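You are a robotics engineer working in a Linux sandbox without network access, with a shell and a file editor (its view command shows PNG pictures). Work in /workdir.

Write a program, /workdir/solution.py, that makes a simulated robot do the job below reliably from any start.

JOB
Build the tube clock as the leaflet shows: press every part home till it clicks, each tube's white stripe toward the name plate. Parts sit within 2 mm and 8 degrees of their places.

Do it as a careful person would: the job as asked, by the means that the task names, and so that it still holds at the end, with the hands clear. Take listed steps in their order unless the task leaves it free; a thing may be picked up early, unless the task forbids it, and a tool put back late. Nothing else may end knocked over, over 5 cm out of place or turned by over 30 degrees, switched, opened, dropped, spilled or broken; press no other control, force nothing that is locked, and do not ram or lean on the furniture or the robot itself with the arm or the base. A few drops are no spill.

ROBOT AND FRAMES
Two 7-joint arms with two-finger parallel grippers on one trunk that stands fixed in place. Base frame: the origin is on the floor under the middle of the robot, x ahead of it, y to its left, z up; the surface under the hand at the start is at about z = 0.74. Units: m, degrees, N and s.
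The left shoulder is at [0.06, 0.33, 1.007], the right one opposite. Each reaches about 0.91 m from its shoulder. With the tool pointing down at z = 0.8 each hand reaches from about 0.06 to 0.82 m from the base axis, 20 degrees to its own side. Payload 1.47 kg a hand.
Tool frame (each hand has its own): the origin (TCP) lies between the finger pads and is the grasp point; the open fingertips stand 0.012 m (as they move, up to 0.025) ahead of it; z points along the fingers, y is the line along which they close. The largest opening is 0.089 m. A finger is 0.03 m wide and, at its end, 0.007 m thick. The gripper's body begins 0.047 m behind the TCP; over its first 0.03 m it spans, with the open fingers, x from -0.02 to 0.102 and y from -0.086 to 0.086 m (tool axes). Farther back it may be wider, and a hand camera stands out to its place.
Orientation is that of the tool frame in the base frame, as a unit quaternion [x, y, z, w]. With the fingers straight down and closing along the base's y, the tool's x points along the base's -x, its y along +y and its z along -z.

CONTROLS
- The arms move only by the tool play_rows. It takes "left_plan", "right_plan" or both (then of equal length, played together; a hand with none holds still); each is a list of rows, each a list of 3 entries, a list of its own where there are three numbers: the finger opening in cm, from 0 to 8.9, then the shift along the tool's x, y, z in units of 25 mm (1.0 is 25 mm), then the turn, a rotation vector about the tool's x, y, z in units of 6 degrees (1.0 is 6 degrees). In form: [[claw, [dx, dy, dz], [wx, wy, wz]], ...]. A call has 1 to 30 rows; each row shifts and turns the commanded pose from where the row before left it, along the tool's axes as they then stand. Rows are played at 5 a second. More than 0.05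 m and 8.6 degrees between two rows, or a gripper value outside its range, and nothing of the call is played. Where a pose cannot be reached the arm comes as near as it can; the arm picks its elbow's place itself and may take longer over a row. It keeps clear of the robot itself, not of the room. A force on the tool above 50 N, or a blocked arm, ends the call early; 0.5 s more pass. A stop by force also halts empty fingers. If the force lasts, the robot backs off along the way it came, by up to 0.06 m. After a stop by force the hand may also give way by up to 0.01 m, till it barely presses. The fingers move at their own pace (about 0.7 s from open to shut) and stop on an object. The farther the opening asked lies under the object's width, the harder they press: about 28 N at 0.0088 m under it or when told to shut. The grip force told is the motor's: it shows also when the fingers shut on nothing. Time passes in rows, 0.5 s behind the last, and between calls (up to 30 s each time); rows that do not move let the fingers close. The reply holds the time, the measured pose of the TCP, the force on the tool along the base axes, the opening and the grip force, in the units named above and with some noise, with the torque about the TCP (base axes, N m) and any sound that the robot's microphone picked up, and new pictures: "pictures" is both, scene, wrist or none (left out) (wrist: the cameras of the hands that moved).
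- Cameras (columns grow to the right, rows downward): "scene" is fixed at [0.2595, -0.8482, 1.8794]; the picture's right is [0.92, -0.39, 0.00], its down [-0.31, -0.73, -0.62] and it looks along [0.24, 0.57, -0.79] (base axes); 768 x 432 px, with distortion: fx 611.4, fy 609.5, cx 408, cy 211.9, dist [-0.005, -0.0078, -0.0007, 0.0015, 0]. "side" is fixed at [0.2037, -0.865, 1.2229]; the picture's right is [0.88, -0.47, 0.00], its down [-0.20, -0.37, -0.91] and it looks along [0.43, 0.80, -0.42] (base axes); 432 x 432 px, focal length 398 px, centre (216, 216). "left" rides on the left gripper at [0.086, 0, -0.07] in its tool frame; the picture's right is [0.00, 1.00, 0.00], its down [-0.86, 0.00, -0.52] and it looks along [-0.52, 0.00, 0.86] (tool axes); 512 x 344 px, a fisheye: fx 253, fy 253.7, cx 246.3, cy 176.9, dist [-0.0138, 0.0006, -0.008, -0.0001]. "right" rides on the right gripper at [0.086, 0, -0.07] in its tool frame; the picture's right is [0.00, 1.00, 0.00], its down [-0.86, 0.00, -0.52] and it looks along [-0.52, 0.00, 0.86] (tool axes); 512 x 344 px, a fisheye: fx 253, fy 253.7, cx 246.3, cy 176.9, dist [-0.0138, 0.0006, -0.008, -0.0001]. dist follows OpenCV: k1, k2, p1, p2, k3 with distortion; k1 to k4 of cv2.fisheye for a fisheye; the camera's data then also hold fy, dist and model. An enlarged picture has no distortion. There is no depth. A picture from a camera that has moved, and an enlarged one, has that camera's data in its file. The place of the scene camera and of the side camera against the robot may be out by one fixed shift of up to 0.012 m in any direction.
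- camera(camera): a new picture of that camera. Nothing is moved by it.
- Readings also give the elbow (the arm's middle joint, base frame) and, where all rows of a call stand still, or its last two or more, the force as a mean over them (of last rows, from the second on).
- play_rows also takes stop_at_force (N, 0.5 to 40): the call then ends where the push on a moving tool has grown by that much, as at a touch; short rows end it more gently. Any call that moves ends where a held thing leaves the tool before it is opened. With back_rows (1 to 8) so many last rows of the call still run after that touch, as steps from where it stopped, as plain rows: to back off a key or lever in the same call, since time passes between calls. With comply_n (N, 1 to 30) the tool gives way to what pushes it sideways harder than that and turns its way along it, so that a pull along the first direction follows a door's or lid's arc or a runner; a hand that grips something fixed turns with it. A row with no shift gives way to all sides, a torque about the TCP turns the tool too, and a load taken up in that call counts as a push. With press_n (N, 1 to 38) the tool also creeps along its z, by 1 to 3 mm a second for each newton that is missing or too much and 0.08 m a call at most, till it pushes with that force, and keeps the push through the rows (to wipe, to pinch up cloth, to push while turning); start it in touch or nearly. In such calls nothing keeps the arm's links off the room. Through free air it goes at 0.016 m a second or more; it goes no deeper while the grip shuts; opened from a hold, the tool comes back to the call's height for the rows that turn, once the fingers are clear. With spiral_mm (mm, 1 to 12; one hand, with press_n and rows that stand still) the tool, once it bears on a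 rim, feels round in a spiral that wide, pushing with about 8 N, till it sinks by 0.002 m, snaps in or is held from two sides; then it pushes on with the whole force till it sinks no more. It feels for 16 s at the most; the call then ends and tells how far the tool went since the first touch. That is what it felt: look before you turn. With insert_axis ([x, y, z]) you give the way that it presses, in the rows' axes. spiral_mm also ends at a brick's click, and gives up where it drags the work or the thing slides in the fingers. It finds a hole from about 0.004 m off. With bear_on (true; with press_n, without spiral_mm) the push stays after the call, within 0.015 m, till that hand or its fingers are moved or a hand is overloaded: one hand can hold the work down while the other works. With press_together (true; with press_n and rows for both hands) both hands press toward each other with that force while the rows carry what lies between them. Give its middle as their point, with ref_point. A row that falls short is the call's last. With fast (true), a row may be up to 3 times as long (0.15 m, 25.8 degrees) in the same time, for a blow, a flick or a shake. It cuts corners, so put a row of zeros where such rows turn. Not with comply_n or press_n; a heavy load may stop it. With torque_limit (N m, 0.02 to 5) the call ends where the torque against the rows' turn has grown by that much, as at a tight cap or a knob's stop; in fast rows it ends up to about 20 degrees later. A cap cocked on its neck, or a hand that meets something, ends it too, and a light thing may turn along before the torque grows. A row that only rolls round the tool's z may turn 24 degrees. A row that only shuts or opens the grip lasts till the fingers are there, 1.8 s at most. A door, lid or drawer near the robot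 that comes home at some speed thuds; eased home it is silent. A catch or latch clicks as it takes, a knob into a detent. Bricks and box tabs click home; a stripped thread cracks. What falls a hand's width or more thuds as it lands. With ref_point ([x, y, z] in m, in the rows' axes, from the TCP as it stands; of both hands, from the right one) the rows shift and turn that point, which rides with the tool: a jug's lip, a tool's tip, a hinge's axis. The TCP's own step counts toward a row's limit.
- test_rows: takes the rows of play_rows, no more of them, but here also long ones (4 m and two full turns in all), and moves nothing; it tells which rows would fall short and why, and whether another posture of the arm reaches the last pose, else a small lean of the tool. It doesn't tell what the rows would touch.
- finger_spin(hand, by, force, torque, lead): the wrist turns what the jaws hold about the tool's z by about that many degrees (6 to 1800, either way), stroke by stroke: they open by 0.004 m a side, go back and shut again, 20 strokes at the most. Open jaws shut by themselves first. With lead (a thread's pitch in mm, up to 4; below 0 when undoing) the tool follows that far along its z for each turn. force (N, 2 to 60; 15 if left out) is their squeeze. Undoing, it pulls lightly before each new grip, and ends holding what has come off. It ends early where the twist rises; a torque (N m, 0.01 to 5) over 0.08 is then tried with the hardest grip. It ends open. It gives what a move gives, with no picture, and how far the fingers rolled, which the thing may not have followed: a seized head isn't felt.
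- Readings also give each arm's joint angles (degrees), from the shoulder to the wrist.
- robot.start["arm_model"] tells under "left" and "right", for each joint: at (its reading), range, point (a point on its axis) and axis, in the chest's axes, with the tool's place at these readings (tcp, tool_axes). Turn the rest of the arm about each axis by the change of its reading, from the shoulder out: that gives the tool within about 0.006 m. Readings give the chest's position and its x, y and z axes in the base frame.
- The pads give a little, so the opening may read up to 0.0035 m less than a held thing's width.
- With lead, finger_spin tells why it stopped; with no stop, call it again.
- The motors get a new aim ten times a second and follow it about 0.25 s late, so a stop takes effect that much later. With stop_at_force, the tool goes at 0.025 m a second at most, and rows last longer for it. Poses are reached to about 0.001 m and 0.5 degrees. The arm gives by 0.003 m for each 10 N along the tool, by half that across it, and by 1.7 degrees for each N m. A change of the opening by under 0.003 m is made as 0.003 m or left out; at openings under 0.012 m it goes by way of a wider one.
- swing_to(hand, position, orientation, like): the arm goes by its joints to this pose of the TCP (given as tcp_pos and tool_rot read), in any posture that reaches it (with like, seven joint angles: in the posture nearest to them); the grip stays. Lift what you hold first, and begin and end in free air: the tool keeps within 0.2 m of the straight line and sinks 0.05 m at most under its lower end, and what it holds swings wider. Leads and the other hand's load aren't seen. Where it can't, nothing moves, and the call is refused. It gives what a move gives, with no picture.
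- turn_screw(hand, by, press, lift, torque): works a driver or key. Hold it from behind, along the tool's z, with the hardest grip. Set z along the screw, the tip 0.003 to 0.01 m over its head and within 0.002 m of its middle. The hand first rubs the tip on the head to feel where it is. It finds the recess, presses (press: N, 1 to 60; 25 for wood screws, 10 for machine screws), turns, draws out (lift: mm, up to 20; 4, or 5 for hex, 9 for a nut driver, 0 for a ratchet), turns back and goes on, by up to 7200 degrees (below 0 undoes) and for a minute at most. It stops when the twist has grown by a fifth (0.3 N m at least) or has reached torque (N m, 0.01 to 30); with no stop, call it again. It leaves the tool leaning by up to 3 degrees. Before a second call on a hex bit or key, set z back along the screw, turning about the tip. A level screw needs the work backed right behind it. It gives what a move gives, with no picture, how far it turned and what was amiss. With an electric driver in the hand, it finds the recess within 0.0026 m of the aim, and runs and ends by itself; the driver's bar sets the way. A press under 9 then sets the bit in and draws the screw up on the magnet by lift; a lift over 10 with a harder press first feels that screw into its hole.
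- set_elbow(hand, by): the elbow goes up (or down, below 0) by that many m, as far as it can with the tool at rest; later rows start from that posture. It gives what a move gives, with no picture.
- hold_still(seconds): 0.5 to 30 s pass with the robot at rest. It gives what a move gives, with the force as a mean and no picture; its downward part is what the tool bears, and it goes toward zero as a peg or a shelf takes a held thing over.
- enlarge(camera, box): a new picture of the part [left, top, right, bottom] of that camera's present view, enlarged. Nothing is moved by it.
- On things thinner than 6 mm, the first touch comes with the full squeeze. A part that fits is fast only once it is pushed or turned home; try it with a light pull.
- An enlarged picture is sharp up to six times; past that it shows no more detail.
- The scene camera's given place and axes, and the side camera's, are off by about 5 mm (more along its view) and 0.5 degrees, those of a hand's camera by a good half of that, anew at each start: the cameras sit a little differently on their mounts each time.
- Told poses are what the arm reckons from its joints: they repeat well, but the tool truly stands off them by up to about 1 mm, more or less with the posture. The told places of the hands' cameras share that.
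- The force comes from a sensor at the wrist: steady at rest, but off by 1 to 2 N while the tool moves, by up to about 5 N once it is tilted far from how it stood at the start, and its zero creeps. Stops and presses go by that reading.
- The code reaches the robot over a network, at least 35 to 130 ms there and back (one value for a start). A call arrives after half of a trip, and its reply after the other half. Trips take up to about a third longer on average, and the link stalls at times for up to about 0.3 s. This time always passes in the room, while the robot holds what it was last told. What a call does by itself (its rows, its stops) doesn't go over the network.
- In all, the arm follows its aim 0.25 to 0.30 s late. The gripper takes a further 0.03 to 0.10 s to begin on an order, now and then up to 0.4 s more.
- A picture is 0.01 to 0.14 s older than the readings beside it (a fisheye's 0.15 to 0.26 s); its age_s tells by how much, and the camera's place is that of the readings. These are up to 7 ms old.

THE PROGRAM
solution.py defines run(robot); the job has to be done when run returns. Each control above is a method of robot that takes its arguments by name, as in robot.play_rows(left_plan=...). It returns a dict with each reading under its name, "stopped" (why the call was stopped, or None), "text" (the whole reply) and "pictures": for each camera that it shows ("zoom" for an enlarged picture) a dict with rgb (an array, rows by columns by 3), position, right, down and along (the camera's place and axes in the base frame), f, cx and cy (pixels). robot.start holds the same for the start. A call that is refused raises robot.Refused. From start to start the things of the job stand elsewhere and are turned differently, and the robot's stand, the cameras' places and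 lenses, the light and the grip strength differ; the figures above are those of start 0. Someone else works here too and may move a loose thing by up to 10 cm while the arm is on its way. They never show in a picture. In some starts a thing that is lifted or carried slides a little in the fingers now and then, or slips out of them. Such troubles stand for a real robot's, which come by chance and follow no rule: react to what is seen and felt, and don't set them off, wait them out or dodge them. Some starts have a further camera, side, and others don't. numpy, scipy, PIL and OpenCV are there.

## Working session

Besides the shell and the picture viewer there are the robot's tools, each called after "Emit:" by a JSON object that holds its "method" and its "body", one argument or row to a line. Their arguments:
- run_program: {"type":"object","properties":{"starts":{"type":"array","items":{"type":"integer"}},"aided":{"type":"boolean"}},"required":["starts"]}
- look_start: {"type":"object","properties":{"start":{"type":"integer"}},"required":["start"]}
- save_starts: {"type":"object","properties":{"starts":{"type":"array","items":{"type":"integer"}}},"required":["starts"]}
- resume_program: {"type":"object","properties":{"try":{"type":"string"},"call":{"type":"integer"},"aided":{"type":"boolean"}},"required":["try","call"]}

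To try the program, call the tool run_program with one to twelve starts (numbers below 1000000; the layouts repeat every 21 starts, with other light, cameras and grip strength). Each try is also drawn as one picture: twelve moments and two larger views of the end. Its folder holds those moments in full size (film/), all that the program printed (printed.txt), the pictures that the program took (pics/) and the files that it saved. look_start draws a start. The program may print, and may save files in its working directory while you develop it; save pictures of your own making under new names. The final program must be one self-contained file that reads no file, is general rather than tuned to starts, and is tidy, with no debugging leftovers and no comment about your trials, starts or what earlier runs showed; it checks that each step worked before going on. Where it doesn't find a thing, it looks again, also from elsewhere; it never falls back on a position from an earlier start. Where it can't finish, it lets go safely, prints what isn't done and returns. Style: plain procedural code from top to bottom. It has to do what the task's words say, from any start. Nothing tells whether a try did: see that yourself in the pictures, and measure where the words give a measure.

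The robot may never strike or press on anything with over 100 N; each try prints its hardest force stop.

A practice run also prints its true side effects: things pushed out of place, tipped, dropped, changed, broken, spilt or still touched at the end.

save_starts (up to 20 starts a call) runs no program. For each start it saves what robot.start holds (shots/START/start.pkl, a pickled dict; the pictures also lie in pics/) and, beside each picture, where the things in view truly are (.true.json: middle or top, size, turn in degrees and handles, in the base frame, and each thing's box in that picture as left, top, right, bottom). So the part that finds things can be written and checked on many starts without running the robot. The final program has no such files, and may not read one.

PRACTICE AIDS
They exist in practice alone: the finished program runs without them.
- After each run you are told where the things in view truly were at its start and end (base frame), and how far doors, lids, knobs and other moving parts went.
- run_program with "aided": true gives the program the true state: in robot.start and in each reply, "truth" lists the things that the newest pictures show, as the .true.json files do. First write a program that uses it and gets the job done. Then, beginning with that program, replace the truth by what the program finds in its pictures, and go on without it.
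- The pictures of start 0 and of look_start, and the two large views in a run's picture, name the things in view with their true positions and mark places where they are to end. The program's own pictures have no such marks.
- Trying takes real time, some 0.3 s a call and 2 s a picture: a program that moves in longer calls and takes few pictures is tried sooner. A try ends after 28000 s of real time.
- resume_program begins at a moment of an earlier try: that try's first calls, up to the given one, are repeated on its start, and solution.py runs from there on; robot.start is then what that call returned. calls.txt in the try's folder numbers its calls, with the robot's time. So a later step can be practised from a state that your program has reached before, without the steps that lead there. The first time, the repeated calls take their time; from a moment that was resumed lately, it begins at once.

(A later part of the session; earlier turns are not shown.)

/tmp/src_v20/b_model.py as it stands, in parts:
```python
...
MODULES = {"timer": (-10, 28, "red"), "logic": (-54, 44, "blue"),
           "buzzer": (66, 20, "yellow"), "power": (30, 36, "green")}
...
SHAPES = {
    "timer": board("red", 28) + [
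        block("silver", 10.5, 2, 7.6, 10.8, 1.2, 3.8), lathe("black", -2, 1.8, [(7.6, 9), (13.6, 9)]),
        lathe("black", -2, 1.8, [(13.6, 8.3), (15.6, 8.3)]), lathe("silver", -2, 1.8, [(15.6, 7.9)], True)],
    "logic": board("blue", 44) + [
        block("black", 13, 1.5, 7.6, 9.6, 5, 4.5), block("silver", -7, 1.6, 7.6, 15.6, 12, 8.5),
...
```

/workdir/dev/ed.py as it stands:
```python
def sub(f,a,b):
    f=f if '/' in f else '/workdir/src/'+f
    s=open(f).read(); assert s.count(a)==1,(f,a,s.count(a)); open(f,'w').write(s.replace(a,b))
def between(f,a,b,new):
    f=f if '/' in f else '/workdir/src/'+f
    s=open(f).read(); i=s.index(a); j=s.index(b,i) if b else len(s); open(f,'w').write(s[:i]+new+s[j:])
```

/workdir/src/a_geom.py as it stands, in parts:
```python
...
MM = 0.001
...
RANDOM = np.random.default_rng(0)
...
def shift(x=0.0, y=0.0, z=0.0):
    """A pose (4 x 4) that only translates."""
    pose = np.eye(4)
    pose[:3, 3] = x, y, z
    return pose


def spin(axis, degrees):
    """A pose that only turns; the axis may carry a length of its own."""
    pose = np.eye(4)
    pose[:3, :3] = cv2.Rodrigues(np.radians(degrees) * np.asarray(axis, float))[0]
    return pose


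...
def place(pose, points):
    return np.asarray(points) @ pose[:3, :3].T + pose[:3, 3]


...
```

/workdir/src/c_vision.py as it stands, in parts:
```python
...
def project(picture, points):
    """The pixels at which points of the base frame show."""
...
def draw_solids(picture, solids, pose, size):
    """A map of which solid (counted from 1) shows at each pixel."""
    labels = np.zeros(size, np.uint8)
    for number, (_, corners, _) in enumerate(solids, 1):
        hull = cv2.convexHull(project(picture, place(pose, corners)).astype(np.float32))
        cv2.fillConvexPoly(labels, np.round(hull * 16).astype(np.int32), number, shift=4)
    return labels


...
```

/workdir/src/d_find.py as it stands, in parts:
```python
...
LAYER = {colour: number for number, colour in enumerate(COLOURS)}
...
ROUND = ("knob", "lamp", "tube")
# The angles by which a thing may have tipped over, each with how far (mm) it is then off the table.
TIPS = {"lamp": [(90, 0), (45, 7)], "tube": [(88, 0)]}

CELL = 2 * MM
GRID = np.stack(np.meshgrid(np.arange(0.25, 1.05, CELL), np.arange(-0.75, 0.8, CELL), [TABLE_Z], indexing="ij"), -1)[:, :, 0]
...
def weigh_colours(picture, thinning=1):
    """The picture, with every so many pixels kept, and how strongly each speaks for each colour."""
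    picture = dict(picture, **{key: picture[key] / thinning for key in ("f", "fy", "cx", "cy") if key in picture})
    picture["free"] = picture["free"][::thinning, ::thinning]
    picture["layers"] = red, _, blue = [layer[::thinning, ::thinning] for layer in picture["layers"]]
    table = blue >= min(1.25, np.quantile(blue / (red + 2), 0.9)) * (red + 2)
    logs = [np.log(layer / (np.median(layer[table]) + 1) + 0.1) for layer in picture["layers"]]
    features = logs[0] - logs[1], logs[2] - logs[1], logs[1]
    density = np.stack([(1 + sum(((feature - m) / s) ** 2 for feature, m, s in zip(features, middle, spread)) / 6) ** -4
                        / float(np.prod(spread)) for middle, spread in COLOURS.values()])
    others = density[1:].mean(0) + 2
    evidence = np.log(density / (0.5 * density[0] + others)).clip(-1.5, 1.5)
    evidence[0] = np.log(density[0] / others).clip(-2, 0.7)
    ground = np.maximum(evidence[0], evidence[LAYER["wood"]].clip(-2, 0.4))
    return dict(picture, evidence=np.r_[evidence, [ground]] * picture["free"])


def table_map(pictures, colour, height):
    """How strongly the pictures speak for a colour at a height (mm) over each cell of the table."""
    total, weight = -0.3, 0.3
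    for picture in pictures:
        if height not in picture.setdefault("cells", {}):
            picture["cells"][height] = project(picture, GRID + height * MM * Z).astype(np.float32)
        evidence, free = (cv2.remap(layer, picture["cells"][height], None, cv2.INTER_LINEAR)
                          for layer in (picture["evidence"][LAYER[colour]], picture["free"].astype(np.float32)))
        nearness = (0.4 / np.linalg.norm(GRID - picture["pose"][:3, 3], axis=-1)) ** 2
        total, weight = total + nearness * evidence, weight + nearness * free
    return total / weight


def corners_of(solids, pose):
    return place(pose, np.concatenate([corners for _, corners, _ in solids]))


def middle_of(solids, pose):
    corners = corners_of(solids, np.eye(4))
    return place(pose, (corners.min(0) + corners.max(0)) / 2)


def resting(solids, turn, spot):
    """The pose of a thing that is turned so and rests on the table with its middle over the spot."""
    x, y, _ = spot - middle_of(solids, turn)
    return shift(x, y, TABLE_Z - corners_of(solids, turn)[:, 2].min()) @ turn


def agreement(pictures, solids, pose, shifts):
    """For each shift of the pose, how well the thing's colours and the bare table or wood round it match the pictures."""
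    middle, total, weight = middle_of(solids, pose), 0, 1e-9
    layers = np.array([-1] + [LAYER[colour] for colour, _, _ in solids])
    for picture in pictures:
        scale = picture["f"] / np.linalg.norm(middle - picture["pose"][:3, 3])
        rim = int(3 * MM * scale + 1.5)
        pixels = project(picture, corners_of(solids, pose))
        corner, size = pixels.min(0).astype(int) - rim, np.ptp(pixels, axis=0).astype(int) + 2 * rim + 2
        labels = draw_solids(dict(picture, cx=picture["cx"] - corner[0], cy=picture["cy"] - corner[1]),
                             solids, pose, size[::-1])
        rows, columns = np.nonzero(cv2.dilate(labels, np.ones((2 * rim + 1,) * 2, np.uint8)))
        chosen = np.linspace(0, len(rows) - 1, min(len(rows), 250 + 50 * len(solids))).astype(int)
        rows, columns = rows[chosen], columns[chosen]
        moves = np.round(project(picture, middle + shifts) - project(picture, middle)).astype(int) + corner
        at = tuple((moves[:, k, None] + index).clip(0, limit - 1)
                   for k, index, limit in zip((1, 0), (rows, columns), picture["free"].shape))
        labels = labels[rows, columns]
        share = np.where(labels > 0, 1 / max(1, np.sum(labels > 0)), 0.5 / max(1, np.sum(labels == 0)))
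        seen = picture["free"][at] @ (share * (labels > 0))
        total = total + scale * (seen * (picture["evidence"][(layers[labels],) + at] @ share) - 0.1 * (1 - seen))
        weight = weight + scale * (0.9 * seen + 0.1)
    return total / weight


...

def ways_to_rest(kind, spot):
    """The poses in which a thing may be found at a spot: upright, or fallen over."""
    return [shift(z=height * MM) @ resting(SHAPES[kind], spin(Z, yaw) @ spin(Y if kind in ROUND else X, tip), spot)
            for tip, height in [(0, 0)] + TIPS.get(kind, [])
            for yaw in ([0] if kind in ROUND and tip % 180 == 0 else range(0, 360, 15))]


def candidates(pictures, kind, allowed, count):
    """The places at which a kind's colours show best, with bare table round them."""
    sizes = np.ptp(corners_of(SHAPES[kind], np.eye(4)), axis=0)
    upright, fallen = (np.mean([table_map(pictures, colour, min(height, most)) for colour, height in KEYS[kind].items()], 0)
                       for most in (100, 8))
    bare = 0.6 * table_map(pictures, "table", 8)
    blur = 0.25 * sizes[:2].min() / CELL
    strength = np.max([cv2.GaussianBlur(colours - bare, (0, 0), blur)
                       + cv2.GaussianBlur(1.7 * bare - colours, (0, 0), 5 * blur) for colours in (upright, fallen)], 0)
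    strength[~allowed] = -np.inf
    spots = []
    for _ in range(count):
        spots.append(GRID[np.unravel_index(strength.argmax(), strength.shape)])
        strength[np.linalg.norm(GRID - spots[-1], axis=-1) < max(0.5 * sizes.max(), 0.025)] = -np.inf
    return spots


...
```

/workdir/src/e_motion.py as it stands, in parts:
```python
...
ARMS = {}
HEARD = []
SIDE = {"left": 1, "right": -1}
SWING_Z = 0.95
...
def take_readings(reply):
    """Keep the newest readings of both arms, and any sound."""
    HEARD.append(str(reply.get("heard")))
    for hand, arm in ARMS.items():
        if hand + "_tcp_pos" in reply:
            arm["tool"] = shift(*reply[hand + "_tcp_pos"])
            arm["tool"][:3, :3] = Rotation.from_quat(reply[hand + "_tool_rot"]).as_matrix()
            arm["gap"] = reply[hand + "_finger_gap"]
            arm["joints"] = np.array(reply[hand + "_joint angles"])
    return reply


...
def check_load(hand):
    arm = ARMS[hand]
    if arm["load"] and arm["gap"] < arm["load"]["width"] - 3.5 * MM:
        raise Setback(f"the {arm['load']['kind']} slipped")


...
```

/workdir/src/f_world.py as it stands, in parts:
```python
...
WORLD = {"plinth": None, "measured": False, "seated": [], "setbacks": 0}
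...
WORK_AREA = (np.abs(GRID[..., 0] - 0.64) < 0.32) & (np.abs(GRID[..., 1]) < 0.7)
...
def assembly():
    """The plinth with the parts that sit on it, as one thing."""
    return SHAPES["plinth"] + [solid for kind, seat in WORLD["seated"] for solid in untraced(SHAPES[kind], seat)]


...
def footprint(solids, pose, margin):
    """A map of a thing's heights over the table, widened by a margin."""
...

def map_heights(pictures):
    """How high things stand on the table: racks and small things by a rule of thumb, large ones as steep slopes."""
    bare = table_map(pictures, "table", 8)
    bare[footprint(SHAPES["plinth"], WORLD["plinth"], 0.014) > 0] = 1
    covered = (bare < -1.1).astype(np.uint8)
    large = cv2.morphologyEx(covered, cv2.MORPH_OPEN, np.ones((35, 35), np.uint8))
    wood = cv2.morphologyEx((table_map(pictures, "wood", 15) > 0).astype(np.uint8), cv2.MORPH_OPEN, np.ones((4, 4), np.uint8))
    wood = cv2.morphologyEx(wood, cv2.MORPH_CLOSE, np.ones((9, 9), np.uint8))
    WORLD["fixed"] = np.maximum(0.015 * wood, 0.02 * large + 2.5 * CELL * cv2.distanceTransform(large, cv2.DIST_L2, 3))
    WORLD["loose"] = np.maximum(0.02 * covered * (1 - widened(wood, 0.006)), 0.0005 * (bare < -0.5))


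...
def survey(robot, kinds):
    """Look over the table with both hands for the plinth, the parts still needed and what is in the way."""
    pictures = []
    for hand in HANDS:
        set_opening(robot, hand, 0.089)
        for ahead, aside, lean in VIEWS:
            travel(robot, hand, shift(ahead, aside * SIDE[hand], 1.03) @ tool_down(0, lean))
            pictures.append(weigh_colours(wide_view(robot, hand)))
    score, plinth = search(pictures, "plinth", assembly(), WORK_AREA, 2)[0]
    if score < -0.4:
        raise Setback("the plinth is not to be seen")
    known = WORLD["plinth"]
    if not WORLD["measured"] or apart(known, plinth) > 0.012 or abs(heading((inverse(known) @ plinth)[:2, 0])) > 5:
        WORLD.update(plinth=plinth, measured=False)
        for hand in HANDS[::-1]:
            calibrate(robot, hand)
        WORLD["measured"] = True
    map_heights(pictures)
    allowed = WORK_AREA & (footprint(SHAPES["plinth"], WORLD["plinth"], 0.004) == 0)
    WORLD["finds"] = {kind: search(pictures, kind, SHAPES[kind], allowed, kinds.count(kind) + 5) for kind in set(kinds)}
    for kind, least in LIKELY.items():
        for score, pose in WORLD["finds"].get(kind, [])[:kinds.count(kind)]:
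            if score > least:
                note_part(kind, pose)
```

```bash
cd /workdir; python3 - <<'E'
import cv2,numpy as np,glob
ims=[cv2.imread(f'runs/023_start{s}/film/00_0s.png') for s in (1,4,7,9,12,13)]
print(ims[0].shape)
ims=[cv2.resize(i,(768,432)) for i in ims]
cv2.imwrite('v/a.png',np.vstack([np.hstack(ims[k:k+2]) for k in (0,2,4)]))
E
cat shots/0/pics/*scene*.true.json | python3 -c "
import json,sys
T=json.load(sys.stdin)
T=T['things'] if isinstance(T,dict) and 'things' in T else T
for t in T: print({k:v for k,v in t.items() if k not in ('box',)})" | cut -c1-230 | head -30
```

```text
(400, 640, 3)
{'name': 'clock plinth', 'centre': [0.509, -0.105, 0.76], 'size': [0.26, 0.116, 0.041], 'yaw': 171.0, 'tilt': 0, 'foot_top_z': [0.74, 0.781]}
{'name': 'logic module', 'centre': [0.586, 0.33, 0.748], 'size': [0.044, 0.023, 0.016], 'yaw': 147.0, 'tilt': 0, 'foot_top_z': [0.74, 0.756]}
{'name': 'timer module', 'centre': [0.495, 0.333, 0.748], 'size': [0.028, 0.023, 0.016], 'yaw': -121.0, 'tilt': 0, 'foot_top_z': [0.74, 0.756]}
{'name': 'power module', 'centre': [0.576, 0.217, 0.75], 'size': [0.036, 0.023, 0.019], 'yaw': 42.0, 'tilt': 0, 'foot_top_z': [0.74, 0.759]}
{'name': 'buzzer module', 'centre': [0.646, 0.057, 0.749], 'size': [0.02, 0.023, 0.018], 'yaw': -125.0, 'tilt': 0, 'foot_top_z': [0.74, 0.758]}
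{'name': 'smoked hood', 'centre': [0.537, -0.404, 0.753], 'size': [0.169, 0.04, 0.026], 'yaw': 123.0, 'tilt': 0, 'foot_top_z': [0.74, 0.766]}
{'name': 'brass knob', 'centre': [0.805, 0.215, 0.748], 'size': [0.022, 0.022, 0.015], 'yaw': 93.0, 'tilt': 0, 'foot_top_z': [0.74, 0.755]}
{'name': 'brass knob', 'centre': [0.577, 0.026, 0.748], 'size': [0.022, 0.022, 0.015], 'yaw': -66.0, 'tilt': 0, 'foot_top_z': [0.74, 0.755]}
{'name': 'dot lamp', 'centre': [0.751, 0.018, 0.762], 'size': [0.011, 0.011, 0.043], 'yaw': 46.0, 'tilt': 0, 'foot_top_z': [0.74, 0.783]}
{'name': 'dot lamp', 'centre': [0.695, -0.495, 0.762], 'size': [0.011, 0.011, 0.043], 'yaw': 112.0, 'tilt': 0, 'foot_top_z': [0.74, 0.783]}
{'name': 'glow tube', 'centre': [0.747, 0.193, 0.771], 'size': [0.022, 0.022, 0.062], 'yaw': 167.0, 'tilt': 0, 'foot_top_z': [0.74, 0.801]}
{'name': 'glow tube', 'centre': [0.6, 0.157, 0.771], 'size': [0.022, 0.022, 0.062], 'yaw': 21.0, 'tilt': 0, 'foot_top_z': [0.74, 0.801]}
{'name': 'glow tube', 'centre': [0.724, -0.157, 0.771], 'size': [0.022, 0.022, 0.062], 'yaw': 3.0, 'tilt': 0, 'foot_top_z': [0.74, 0.801]}
{'name': 'glow tube', 'centre': [0.777, -0.327, 0.771], 'size': [0.022, 0.022, 0.062], 'yaw': -5.0, 'tilt': 0, 'foot_top_z': [0.74, 0.801]}
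{'name': 'glow tube', 'centre': [0.748, -0.27, 0.771], 'size': [0.022, 0.022, 0.062], 'yaw': -137.0, 'tilt': 0, 'foot_top_z': [0.74, 0.801]}
{'name': 'glow tube', 'centre': [0.602, -0.228, 0.771], 'size': [0.022, 0.022, 0.062], 'yaw': 122.0, 'tilt': 0, 'foot_top_z': [0.74, 0.801]}
```

View /workdir/v/a.png

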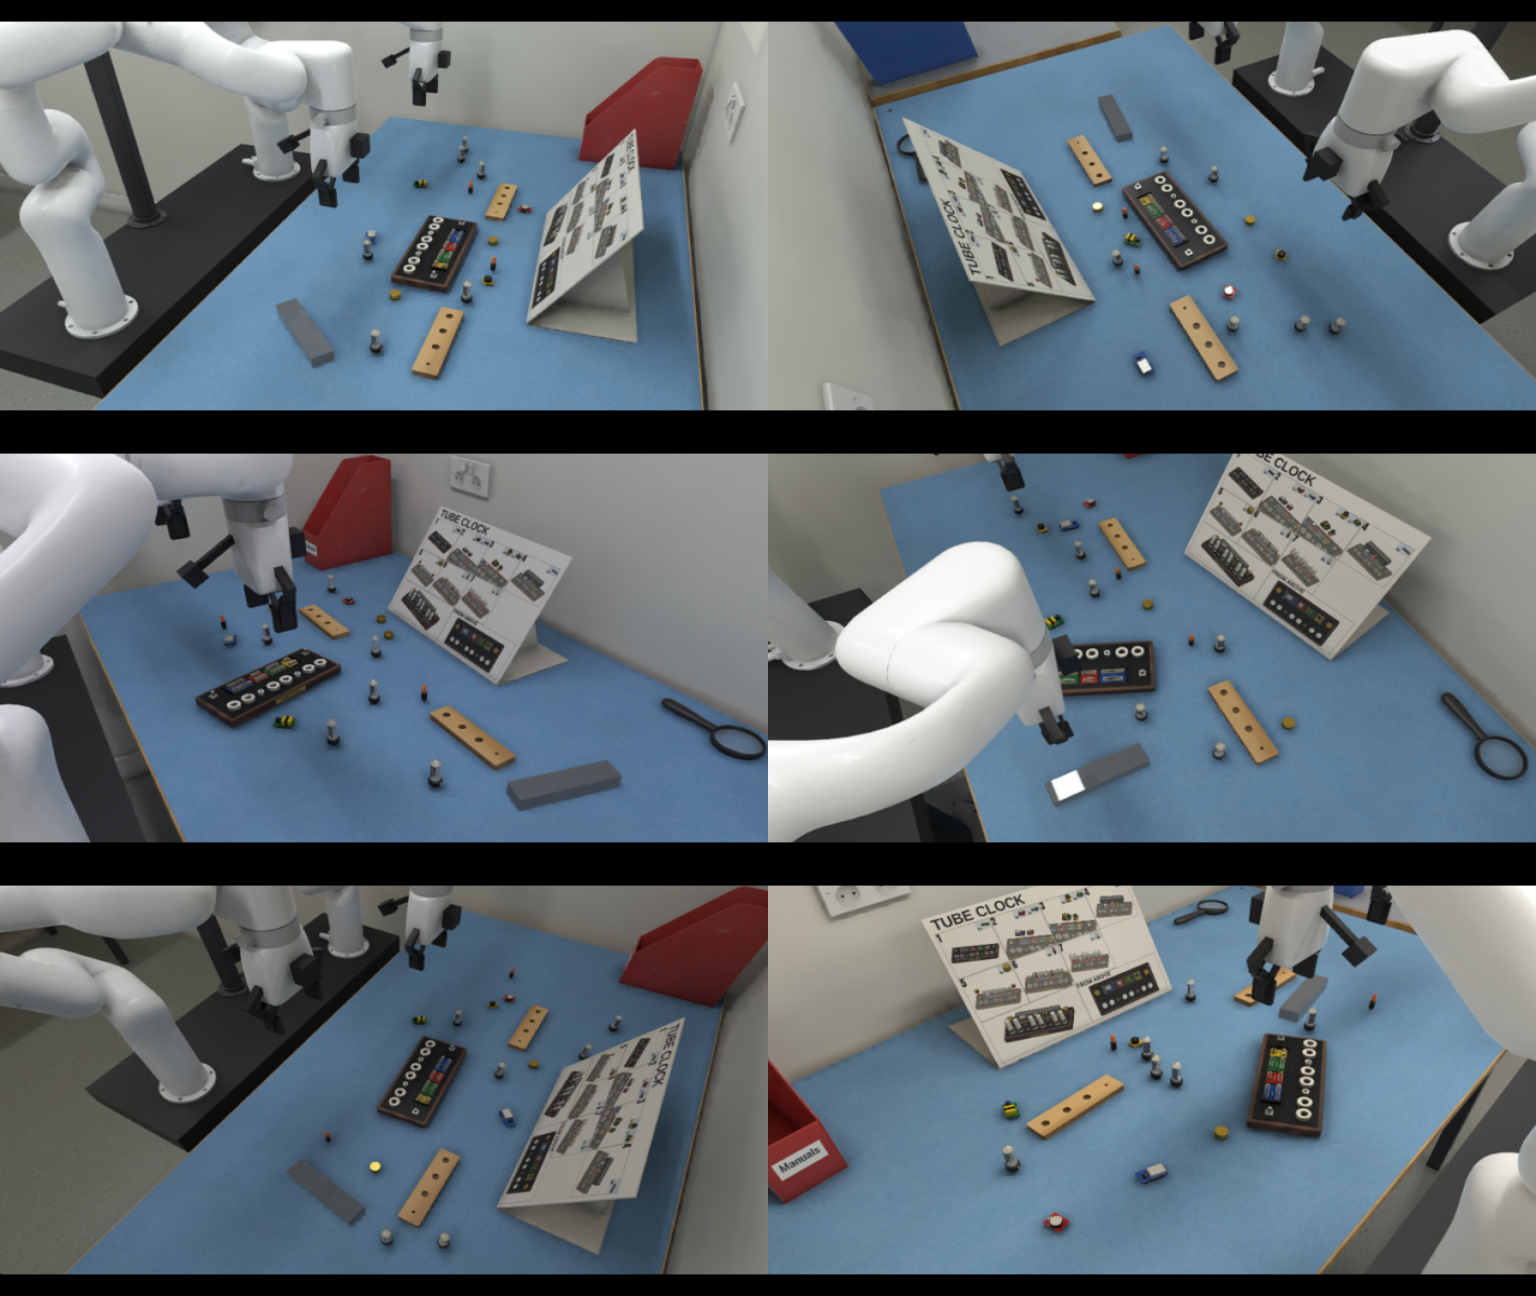

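```bash
cd /workdir; grep -A14 "slipped" runs/023_start7/log.txt | grep "logic\|ident" | cut -c1-160; for s in 1 7; do echo; grep -B7 -A14 "slipped" runs/020_start$s/log.txt | grep "knob\|ident\|match" | cut -c1-160; done; cat runs/020_start13/printed.txt | head; grep -n "hood" runs/020_start13/log.txt | cut -c1-170 | head -20
```

```text
 314.1 !!!!! Setback('the logic slipped')
 348.7  search logic 0.57(0.386,0.109) -0.69(0.527,0.172) -0.74(0.692,-0.017) -0.74(0.613,0.327) -0.74(0.786,0.345) -0.97(0.767,0.043)
 348.7 ===== logic -0.054
 377.0   ident 1.29 #45 [384.23 107.85 740.  ] yaw 23 tilt 0
 377.0  PLAN logic right slant 0 w17 press grasp [-7.    1.6  33.99] 0.2s

 856.6 ===== knob -0.108
 863.6   match 1.51 #92 [ 556.33 -100.    740.  ] yaw 0 tilt 0
 863.6  PLAN knob left slant 0 w22 press grasp [-0.    0.   27.38] 0.4s
 877.0   match 1.53 #93 [ 556.93 -100.28  740.  ] yaw 0 tilt 0
 888.2 !!!!! Setback('the knob slipped')
 923.3  search knob 0.45(0.696,0.154) -0.06(0.788,0.120) -0.49(0.455,0.105) -0.60(0.680,0.263) -0.68(0.677,0.401) -1.22(0.460,0.003) -1.26(0.591,0.462)
 923.3 ===== knob -0.108
 940.0   match 1.49 #103 [694.67 151.5  740.  ] yaw 5 tilt 0
 940.0  PLAN knob left slant 0 w22 press grasp [ 0.    0.   27.38] 0.4s
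 948.3   match 1.55 #104 [693.57 151.93 740.  ] yaw 5 tilt 0
 977.1   PUSH knob l  8:0.7(0.6,0.5) 14:0.7(0.5,0.5) 20:-1.8(0.6,0.4)snap 2:-2.0(0.1,-1.5)
 979.9 ===== knob 0.108

 703.6   PUSH knob l  8:1.0(0.7,-0.3) 14:0.9(0.7,-0.2) 20:-2.0(0.9,-0.1)snap 2:-2.2(0.7,0.6)
 706.5 ===== knob 0.108
 713.5   match 1.45 #74 [762.83  44.   740.  ] yaw -4 tilt 0
 713.5  PLAN knob left slant 20 w22 press grasp [ 4.16 -1.11 30.75] 0.4s
 720.6   match 1.67 #75 [762.03  45.   740.  ] yaw -4 tilt 0
 729.5 !!!!! Setback('the knob slipped')
 764.0  search knob 0.60(0.766,0.050) -1.05(0.504,0.144) -1.13(0.598,-0.146) -1.23(0.785,0.347) -1.27(0.561,-0.413) -1.27(0.692,-0.012)
 764.0 ===== knob 0.108
 780.9   match 1.54 #85 [764.33  50.   740.  ] yaw 0 tilt 0
 780.9  PLAN knob left slant 20 w22 press grasp [ 4.16 -1.11 30.75] 0.4s
 790.2   match 1.65 #86 [764.91  50.01 740.  ] yaw -10 tilt 0
 817.6   PUSH knob l  8:0.5(0.2,-0.3) 14:0.4(0.1,-0.3) 20:-0.6(0.4,-0.5)snap 2:-0.6(0.4,-0.3)
Setback: the buzzer did not click in
Setback: the fingers did not get the hood
Setback: the hood did not click in
Setback: the hood slipped
Setback: the lamp has moved
Setback: the fingers did not get the lamp
Setback: the tube did not click in
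Setback: the plinth is not where it was
Setback: the plinth is not where it was
Setback: the plinth is not where it was
15:  74.6  search hood 1.39(0.586,-0.207) 1.22(0.583,-0.205) -0.54(0.463,0.572) -0.64(0.682,0.179) -0.73(0.440,0.320) -0.78(0.611,0.554)
57: 364.9  search hood 1.37(0.586,-0.206) 1.26(0.585,-0.206) -0.66(0.659,0.172) -0.67(0.642,0.189) -0.72(0.823,-0.006) -0.78(0.616,0.567)
77: 490.9 ===== hood 0.0
80: 499.8  PLAN hood right slant 0 w40 press grasp [ 0.    0.   34.39] 0.1s
83: 513.6 !!!!! Setback('the fingers did not get the hood')
86: 551.8  search hood 1.21(0.531,-0.285) 1.20(0.530,-0.284) -0.66(0.642,0.189) -0.72(0.637,0.183) -0.73(0.825,-0.005) -0.78(0.624,0.572)
89: 551.8 ===== hood 0.0
92: 566.6  PLAN hood right slant 0 w40 press grasp [ 0.    0.   34.39] 0.1s
98: 603.2   PUSH hood r  8:12.0(1.5,-0.6) w10:11.4(1.0,0.0) 2:11.8(1.1,-0.6)
100: 615.3   PUSH hood r  8:11.5(1.3,-0.3) w10:11.5(1.3,-0.2) 2:11.6(1.4,-1.1)
102: 627.2   PUSH hood r  8:15.3(-1.1,-0.2) w10:14.0(-1.2,0.5) 2:14.2(-0.8,-0.1)
103: 629.7 !!!!! Setback('the hood did not click in')
106: 670.5  search hood 1.18(0.459,-0.281) 1.17(0.459,-0.281) -0.59(0.834,0.005) -0.66(0.637,0.192) -0.68(0.634,0.191) -0.79(0.616,0.547)
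109: 670.5 ===== hood 0.0
112: 684.2  PLAN hood right slant 10 w40 press grasp [-8.89  0.   36.72] 0.2s
115: 697.6 !!!!! Setback('the fingers did not get the hood')
116: 697.6 SKIP ('hood', np.float64(0.0))
```

```bash
cd /workdir; python3 - <<'E'
import pickle
st=pickle.load(open('shots/0/start.pkl','rb'))
for h in ('left','right'): print(st['arm_model'][h]['range'])
E
ls dev; cat dev/s1.py | head -40; ls runs/010_start22 | head -30
```

```text
[[-175.0, 175.0], [-116.0, 118.0], [-175.0, 175.0], [-3.0, 181.0], [-175.0, 175.0], [-95.0, 178.0], [-175.0, 175.0]]
[[-175.0, 175.0], [-116.0, 118.0], [-175.0, 175.0], [-3.0, 181.0], [-175.0, 175.0], [-95.0, 178.0], [-175.0, 175.0]]
a1.py
b1.py
build.sh
c1.py
col.pkl
col.py
e0.pkl
ed.py
embed.py
exp1.py
exp2.py
exp3.py
exp4.py
exp5.py
exp6.py
fits.pkl
g1.py
h1.py
h2.py
h3.py
h4.py
hold.py
judge.py
kin.py
lib0.py
log.py
meas.py
mont.py
mounts.pkl
o1.py
o2.py
o3.py
o4.py
off.py
p1.py
p2p.py
pairs.pkl
pairs.py
r1.py
s1.py
s2.py
s3.py
s4.py
skip.py
sq.py
state.py
sum.sh
t1.py
t2.py
t3.py
t4.py
t5.py
t6.py
t7.py
t8.py
t9.py
v.py
x1.py
x2.py
exec(open('/workdir/dev/off.py').read()); exec(open('/workdir/src/d_find.py').read())
MOUNT=np.eye(4); MOUNT[:3,:3]=np.array([[0,1,0],[-0.857,0,-0.515],[-0.515,0,0.857]]).T; MOUNT[:3,3]=0.086,0,-0.07
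def views(d):
    out=[]
    for f in sorted(glob.glob(d+'/sv_*.pkl')):
        z=prep(L(f)); tool=z['pose']@inverse(MOUNT)
        free=draw_solids(z,hand_solids(0.0887)[:7],tool,z['free'].shape)==0
        v,u=np.indices(free.shape); free&=np.hypot(u-z['cx'],v-z['cy'])<1.0*z['f']
        z['free']=cv2.erode(free.astype(np.uint8),np.ones((15,15),np.uint8),borderValue=0)
        out.append(weigh_colours(z))
    return out
if __name__=='__main__':
  V=views('runs/010_start36'); z=V[3]; print([table_colour(v) for v in V])
  ims=[z['rgb'][...,::-1]*(0.4+0.6*z['free'][...,None])]+[np.dstack([(z['evidence'][LAYER[c]]+2)*72]*3) for c in ('table','wood','black','brass','orange','smoke','beige','blue')]
  sheet([i.astype(np.uint8) for i in ims],3,'a')
cal_left_0.pkl
cal_left_0.png
cal_left_1.pkl
cal_left_1.png
cal_left_2.pkl
cal_left_2.png
cal_right_0.pkl
cal_right_0.png
cal_right_1.pkl
cal_right_1.png
cal_right_2.pkl
cal_right_2.png
calls.txt
film
film.png
hov_left_0.pkl
hov_left_0.png
hov_left_1.pkl
hov_left_1.png
hov_left_2.pkl
hov_left_2.png
hov_left_3.pkl
hov_left_3.png
hov_left_4.pkl
hov_left_4.png
hov_left_5.pkl
hov_left_5.png
hov_right_0.pkl
hov_right_0.png
hov_right_1.pkl
```

```bash
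cd /workdir; cp -r src /workdir/dev/src_023; for k in timer logic buzzer power hood knob lamp tube; do echo -n "$k: "; cat runs/023_start*/log.txt | awk -v k=$k '/=====/{c=$3} c==k && /ident/{print $3}' | sort -n | tr '\n' ' ' | cut -c1-260; echo; done; grep -h "ident" runs/023_start*/log.txt | grep -v "tilt 0" | head; awk '{d=$2-t; t=$2; if(d>6) print $0,d}' runs/023_start13/calls.txt | head -20
```

```text
timer: 1.09 1.10 1.13 1.15 1.16 1.17 1.17 1.21 1.23 

logic: -0.84 -0.50 -0.48 -0.46 -0.40 -0.40 -0.39 -0.37 1.14 1.18 1.23 1.24 1.25 1.25 1.26 1.27 1.29 

buzzer: 1.15 1.17 1.24 1.24 1.38 1.38 

power: 1.21 1.21 1.24 1.25 1.28 1.34 1.35 

hood: 0.94 0.96 1.06 1.17 1.56 1.63 1.65 

knob: 1.45 1.46 1.47 1.48 1.48 1.50 1.51 1.52 1.53 1.53 1.57 1.57 1.62 

lamp: 0.98 1.16 1.20 1.27 1.27 1.27 1.29 1.30 1.35 1.35 1.35 1.39 

tube: 0.64 0.79 0.80 0.85 0.87 0.87 0.88 0.90 0.90 0.90 0.91 0.91 0.91 0.92 0.93 0.93 0.94 0.94 0.94 0.94 0.94 0.95 0.95 0.96 0.96 0.97 0.98 0.98 0.98 0.98 0.99 0.99 1.00 1.00 1.00 1.01 1.01 1.01 1.01 1.02 1.03 1.03 1.03 1.04 1.04 1.05 1.06 1.07 1.07 1.08 1.09 1.09 

59 102.5 s play_rows 20.6
```

```bash
cd /workdir; python3 - <<'E'
exec(open('dev/ed.py').read())
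# ---- vision
sub('c_vision.py','''    for number, (_, corners, _) in enumerate(solids, 1):
        hull = cv2.convexHull(project(picture, place(pose, corners))''','''    from_below = (picture["pose"] - pose)[:3, 3] @ pose[:3, 2] < 0
    for number, (_, corners, _) in sorted(enumerate(solids, 1), reverse=bool(from_below)):
        hull = cv2.convexHull(project(picture, place(pose, corners))''')
# ---- find
between('d_find.py','# The angles by which','CELL = 2','''# The turns by which a thing may have tipped over, each with how far (mm) it is then off the table.
TIPS = {"lamp": [(90 * Y, 0), (45 * Y, 7)], "tube": [(88 * Y, 0)], "knob": [(90 * Y, 0), (180 * Y, 0)],
        "hood": [(90 * X, 0), (180 * X, 0), (90 * Y, 0)], "plinth": [],
        **dict.fromkeys(MODULES, [(180 * X, 0), (110 * X, 0), (-110 * X, 0), (105 * Y, 0), (-105 * Y, 0)])}

''')
sub('d_find.py','''evidence=np.r_[evidence, [ground]] * picture["free"])''','''evidence=np.r_[evidence, [ground]] * picture["free"], surface=GRID, cells={})''')
sub('d_find.py','''        if height not in picture.setdefault("cells", {}):
            picture["cells"][height] = project(picture, GRID + height * MM * Z).astype(np.float32)''','''        if height not in picture["cells"]:
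            picture["cells"][height] = project(picture, picture["surface"] + height * MM * Z).astype(np.float32)''')
between('d_find.py','def resting(','def agreement','''def lowest(solids, pose):
    return corners_of(solids, pose)[:, 2].min()


def resting(solids, turn, spot):
    """The pose of a thing that is turned so and rests with its middle over the spot."""
    x, y, _ = spot - middle_of(solids, turn)
    return shift(x, y, spot[2] - lowest(solids, turn)) @ turn


''')
between('d_find.py','def ways_to_rest','def candidates','''def match_freely(pictures, solids, pose):
    """Like match, for a thing that may lie askew on something else. It takes pictures from two sides."""
    ray = middle_of(solids, pose) - pictures[-1]["pose"][:3, 3]
    turn, shifts, best = np.eye(4), np.outer(np.linspace(-0.06, 0.06, 61), ray / np.linalg.norm(ray)), -np.inf
    for spread in np.geomspace(1, 0.15, 150):
        scores = agreement(pictures, solids, turn @ pose, shifts)
        if scores.max() > best:
            best, pose = scores.max(), shift(*shifts[scores.argmax()]) @ turn @ pose
        middle = middle_of(solids, pose)
        turn = shift(*middle) @ spin(RANDOM.normal(size=3), 15 * spread) @ shift(*-middle)
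        shifts = RANDOM.normal(size=(60, 3)) * 3 * MM * spread
    return best, pose


def ways_to_rest(kind, spot):
    """The poses in which a thing may be found at a spot: upright, or fallen over."""
    return [shift(z=height * MM) @ resting(SHAPES[kind], spin(Z, yaw) @ spin(tip, 1), spot)
            for tip, height in [(0 * Y, 0)] + TIPS[kind]
            for yaw in ([0] if kind in ROUND and tip[1] % 180 == 0 else range(0, 360, 15))]


''')
sub('d_find.py','''spots.append(GRID[np.unravel_index(strength.argmax(), strength.shape)])
        strength[np.linalg.norm(GRID - spots[-1], axis=-1)''','''spots.append(pictures[0]["surface"][np.unravel_index(strength.argmax(), strength.shape)])
        strength[np.linalg.norm((GRID - spots[-1])[..., :2], axis=-1)''')
# ---- motion
sub('e_motion.py','HEARD = []\n','')
sub('e_motion.py','''    """Keep the newest readings of both arms, and any sound."""
    HEARD.append(str(reply.get("heard")))
    for hand, arm in ARMS.items():
''','''    """Keep the newest readings of both arms, and whether the part in a hand was heard to click."""
    for hand, arm in ARMS.items():
        if arm["load"] and "snap" in str(reply.get("heard")):
            arm["load"]["clicked"] = True
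''')
sub('e_motion.py','''    if arm["load"] and arm["gap"] < arm["load"]["width"] - 3.5 * MM:''','''    if arm["load"] and not arm["load"]["clicked"] and arm["gap"] < arm["load"]["width"] - 3.5 * MM:''')
# ---- world
sub('f_world.py','''def map_heights(pictures):''','''def surface():
    """The points of the table and the plinth on which a part may lie."""
    return GRID + footprint(assembly(), WORLD["plinth"], 0)[..., None] * Z


def discount_plinth(picture):
    """A weighed picture in which the colours that belong on the plinth count as bare ground."""
    labels = draw_solids(picture, assembly(), WORLD["plinth"], picture["free"].shape)
    rows, columns = np.nonzero(labels)
    evidence = picture["evidence"].copy()
    layers = np.array([LAYER[colour] for colour, _, _ in assembly()])
    expected = evidence[layers[labels[rows, columns] - 1], rows, columns]
    evidence[:, rows, columns] = (evidence[:, rows, columns] - 1.3 * expected.clip(0)).clip(-1.5)
    evidence[0, rows, columns] = evidence[-1, rows, columns] = expected.clip(max=0.4)
    return dict(picture, evidence=evidence, surface=surface(), cells={})


def map_heights(pictures):''')
sub('f_world.py','''    allowed = WORK_AREA & (footprint(SHAPES["plinth"], WORLD["plinth"], 0.004) == 0)
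''','''    pictures = [discount_plinth(picture) for picture in pictures]
    # Only after a setback can a part have fallen onto the plinth.
    allowed = WORK_AREA & ((footprint(SHAPES["plinth"], WORLD["plinth"], 0.004) == 0) | (WORLD["setbacks"] > 0))
''')
E
cat dev/s2.py | head -30; cat dev/s3.py | head -30; ls shots
```

```text
exec(open('/workdir/dev/s1.py').read().split("if __name__")[0])
COUNT={'plinth':1,'hood':1,'timer':1,'logic':1,'buzzer':1,'power':1,'knob':2,'lamp':2,'tube':6}
for d in sys.argv[1:]:
    t0=time.time(); V=views(d); T=L(d+'/truth.pkl')
    allowed=(GRID[...,0]>0.33)&(GRID[...,0]<0.95)&(np.abs(GRID[...,1])<0.68)
    print(d,'views %.1f'%(time.time()-t0))
    for kind,n in COUNT.items():
        t0=time.time()
        F=search(V,kind,SHAPES[kind],allowed,n+(1 if kind in('plinth','hood') else 4))[:n+2]
        tr=[t for t in T if KIND[t['name']]==kind]
        s=''
        for sc,P in F:
            m=middle_of(SHAPES[kind],P)
            t=min(T,key=lambda t:np.hypot(*(m[:2]-t['centre'][:2]))); dd=np.hypot(*(m[:2]-t['centre'][:2]))*1000
            if KIND[t['name']]==kind and dd<15: s+=' [%.2f ok %.0f%s]'%(sc,dd,(' t%.0f'%tilt_of(P) if tilt_of(P)>5 else '') if kind in ROUND else ' y%.0f'%wrap(heading(P[:3,0])-t['yaw']))
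            else: s+=' (%.2f %s)'%(sc,KIND[t['name']] if dd<25 else '%.2f,%.2f'%tuple(m[:2]))
        print(' %-7s %.1fs %d/%d'%(kind,time.time()-t0,len(tr),n),s)
        if kind=='plinth':
            loc=place(inverse(F[0][1]),GRID); allowed=allowed&~((np.abs(loc[...,0])<0.135)&(np.abs(loc[...,1])<0.063))
exec(open('/workdir/dev/s1.py').read().split("if __name__")[0])
D={}
for d in sorted(glob.glob('runs/010_start*')):
    V=views(d); T=L(d+'/truth.pkl'); P=tpose([t for t in T if 'plinth' in t['name']][0])
    loc=place(inverse(P),GRID)
    allowed=(GRID[...,0]>0.33)&(GRID[...,0]<0.95)&(np.abs(GRID[...,1])<0.68)&~((np.abs(loc[...,0])<0.135)&(np.abs(loc[...,1])<0.063))
    D[d]=V,T,allowed
def ranks(kind):
    out=[]
    for d,(V,T,allowed) in D.items():
        C=np.array(candidates(V,kind,allowed,16))
        r=[]
        for t in T:
            if KIND[t['name']]==kind:
                dd=np.linalg.norm(C[:,:2]-t['centre'][:2],axis=1); r.append(int(dd.argmin()) if dd.min()<0.022 else 99)
        out.append(sorted(r)[-2:])
    return out
for k in ('timer','logic','buzzer','power','knob','tube'): print(k,ranks(k))
for keys in ({'orange':34,'black':16},{'orange':34},{'orange':34,'red':34}):
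    KEYS['lamp']=keys; print(keys,ranks('lamp'))
0
1
10
11
12
13
14
15
16
17
18
19
2
3
4
5
6
7
8
9
```

```bash
cd /workdir; diff -r dev/src_023 src | head -150; cat dev/s4.py | head -20
```

```text
diff -r dev/src_023/c_vision.py src/c_vision.py
32c32,33
<     for number, (_, corners, _) in enumerate(solids, 1):
---
>     from_below = (picture["pose"] - pose)[:3, 3] @ pose[:3, 2] < 0
>     for number, (_, corners, _) in sorted(enumerate(solids, 1), reverse=bool(from_below)):
diff -r dev/src_023/d_find.py src/d_find.py
22,23c22,25
< # The angles by which a thing may have tipped over, each with how far (mm) it is then off the table.
< TIPS = {"lamp": [(90, 0), (45, 7)], "tube": [(88, 0)]}
---
> # The turns by which a thing may have tipped over, each with how far (mm) it is then off the table.
> TIPS = {"lamp": [(90 * Y, 0), (45 * Y, 7)], "tube": [(88 * Y, 0)], "knob": [(90 * Y, 0), (180 * Y, 0)],
>         "hood": [(90 * X, 0), (180 * X, 0), (90 * Y, 0)], "plinth": [],
>         **dict.fromkeys(MODULES, [(180 * X, 0), (110 * X, 0), (-110 * X, 0), (105 * Y, 0), (-105 * Y, 0)])}
49c51
<     return dict(picture, evidence=np.r_[evidence, [ground]] * picture["free"])
---
>     return dict(picture, evidence=np.r_[evidence, [ground]] * picture["free"], surface=GRID, cells={})
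56,57c58,59
<         if height not in picture.setdefault("cells", {}):
<             picture["cells"][height] = project(picture, GRID + height * MM * Z).astype(np.float32)
---
>         if height not in picture["cells"]:
>             picture["cells"][height] = project(picture, picture["surface"] + height * MM * Z).astype(np.float32)
73a76,79
> def lowest(solids, pose):
>     return corners_of(solids, pose)[:, 2].min()
> 
> 
75c81
<     """The pose of a thing that is turned so and rests on the table with its middle over the spot."""
---
>     """The pose of a thing that is turned so and rests with its middle over the spot."""
77c83
<     return shift(x, y, TABLE_Z - corners_of(solids, turn)[:, 2].min()) @ turn
---
>     return shift(x, y, spot[2] - lowest(solids, turn)) @ turn
125a132,145
> def match_freely(pictures, solids, pose):
>     """Like match, for a thing that may lie askew on something else. It takes pictures from two sides."""
>     ray = middle_of(solids, pose) - pictures[-1]["pose"][:3, 3]
>     turn, shifts, best = np.eye(4), np.outer(np.linspace(-0.06, 0.06, 61), ray / np.linalg.norm(ray)), -np.inf
>     for spread in np.geomspace(1, 0.15, 150):
>         scores = agreement(pictures, solids, turn @ pose, shifts)
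>         if scores.max() > best:
>             best, pose = scores.max(), shift(*shifts[scores.argmax()]) @ turn @ pose
>         middle = middle_of(solids, pose)
>         turn = shift(*middle) @ spin(RANDOM.normal(size=3), 15 * spread) @ shift(*-middle)
>         shifts = RANDOM.normal(size=(60, 3)) * 3 * MM * spread
>     return best, pose
> 
> 
128,130c148,150
<     return [shift(z=height * MM) @ resting(SHAPES[kind], spin(Z, yaw) @ spin(Y if kind in ROUND else X, tip), spot)
<             for tip, height in [(0, 0)] + TIPS.get(kind, [])
<             for yaw in ([0] if kind in ROUND and tip % 180 == 0 else range(0, 360, 15))]
---
>     return [shift(z=height * MM) @ resting(SHAPES[kind], spin(Z, yaw) @ spin(tip, 1), spot)
>             for tip, height in [(0 * Y, 0)] + TIPS[kind]
>             for yaw in ([0] if kind in ROUND and tip[1] % 180 == 0 else range(0, 360, 15))]
145,146c165,166
<         spots.append(GRID[np.unravel_index(strength.argmax(), strength.shape)])
<         strength[np.linalg.norm(GRID - spots[-1], axis=-1) < max(0.5 * sizes.max(), 0.025)] = -np.inf
---
>         spots.append(pictures[0]["surface"][np.unravel_index(strength.argmax(), strength.shape)])
>         strength[np.linalg.norm((GRID - spots[-1])[..., :2], axis=-1) < max(0.5 * sizes.max(), 0.025)] = -np.inf
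diff -r dev/src_023/e_motion.py src/e_motion.py
4d3
< HEARD = []
16,17c15
<     """Keep the newest readings of both arms, and any sound."""
<     HEARD.append(str(reply.get("heard")))
---
>     """Keep the newest readings of both arms, and whether the part in a hand was heard to click."""
18a17,18
>         if arm["load"] and "snap" in str(reply.get("heard")):
>             arm["load"]["clicked"] = True
97c97
<     if arm["load"] and arm["gap"] < arm["load"]["width"] - 3.5 * MM:
---
>     if arm["load"] and not arm["load"]["clicked"] and arm["gap"] < arm["load"]["width"] - 3.5 * MM:
diff -r dev/src_023/f_world.py src/f_world.py
32a33,49
> def surface():
>     """The points of the table and the plinth on which a part may lie."""
>     return GRID + footprint(assembly(), WORLD["plinth"], 0)[..., None] * Z
> 
> 
> def discount_plinth(picture):
>     """A weighed picture in which the colours that belong on the plinth count as bare ground."""
>     labels = draw_solids(picture, assembly(), WORLD["plinth"], picture["free"].shape)
>     rows, columns = np.nonzero(labels)
>     evidence = picture["evidence"].copy()
>     layers = np.array([LAYER[colour] for colour, _, _ in assembly()])
>     expected = evidence[layers[labels[rows, columns] - 1], rows, columns]
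>     evidence[:, rows, columns] = (evidence[:, rows, columns] - 1.3 * expected.clip(0)).clip(-1.5)
>     evidence[0, rows, columns] = evidence[-1, rows, columns] = expected.clip(max=0.4)
>     return dict(picture, evidence=evidence, surface=surface(), cells={})
> 
> 
99c116,118
<     allowed = WORK_AREA & (footprint(SHAPES["plinth"], WORLD["plinth"], 0.004) == 0)
---
>     pictures = [discount_plinth(picture) for picture in pictures]
>     # Only after a setback can a part have fallen onto the plinth.
>     allowed = WORK_AREA & ((footprint(SHAPES["plinth"], WORLD["plinth"], 0.004) == 0) | (WORLD["setbacks"] > 0))
exec(open('/workdir/dev/off.py').read())
ims=[]
for g in sys.argv[3:]:
  for f in sorted(glob.glob(g)):
    z=L(f); im=z['rgb'].astype(float); im=np.clip((im/np.percentile(im,99))**0.7*255,0,255).astype(np.uint8)[...,::-1]
    c=int(sys.argv[2]); im=cv2.resize(im[256-c:256+c,256-c:256+c],(250,250),interpolation=cv2.INTER_AREA); cv2.putText(im,f[14:-4],(3,14),0,0.45,(0,0,255),1); ims.append(im)
sheet(ims,int(sys.argv[1]),'a')
```

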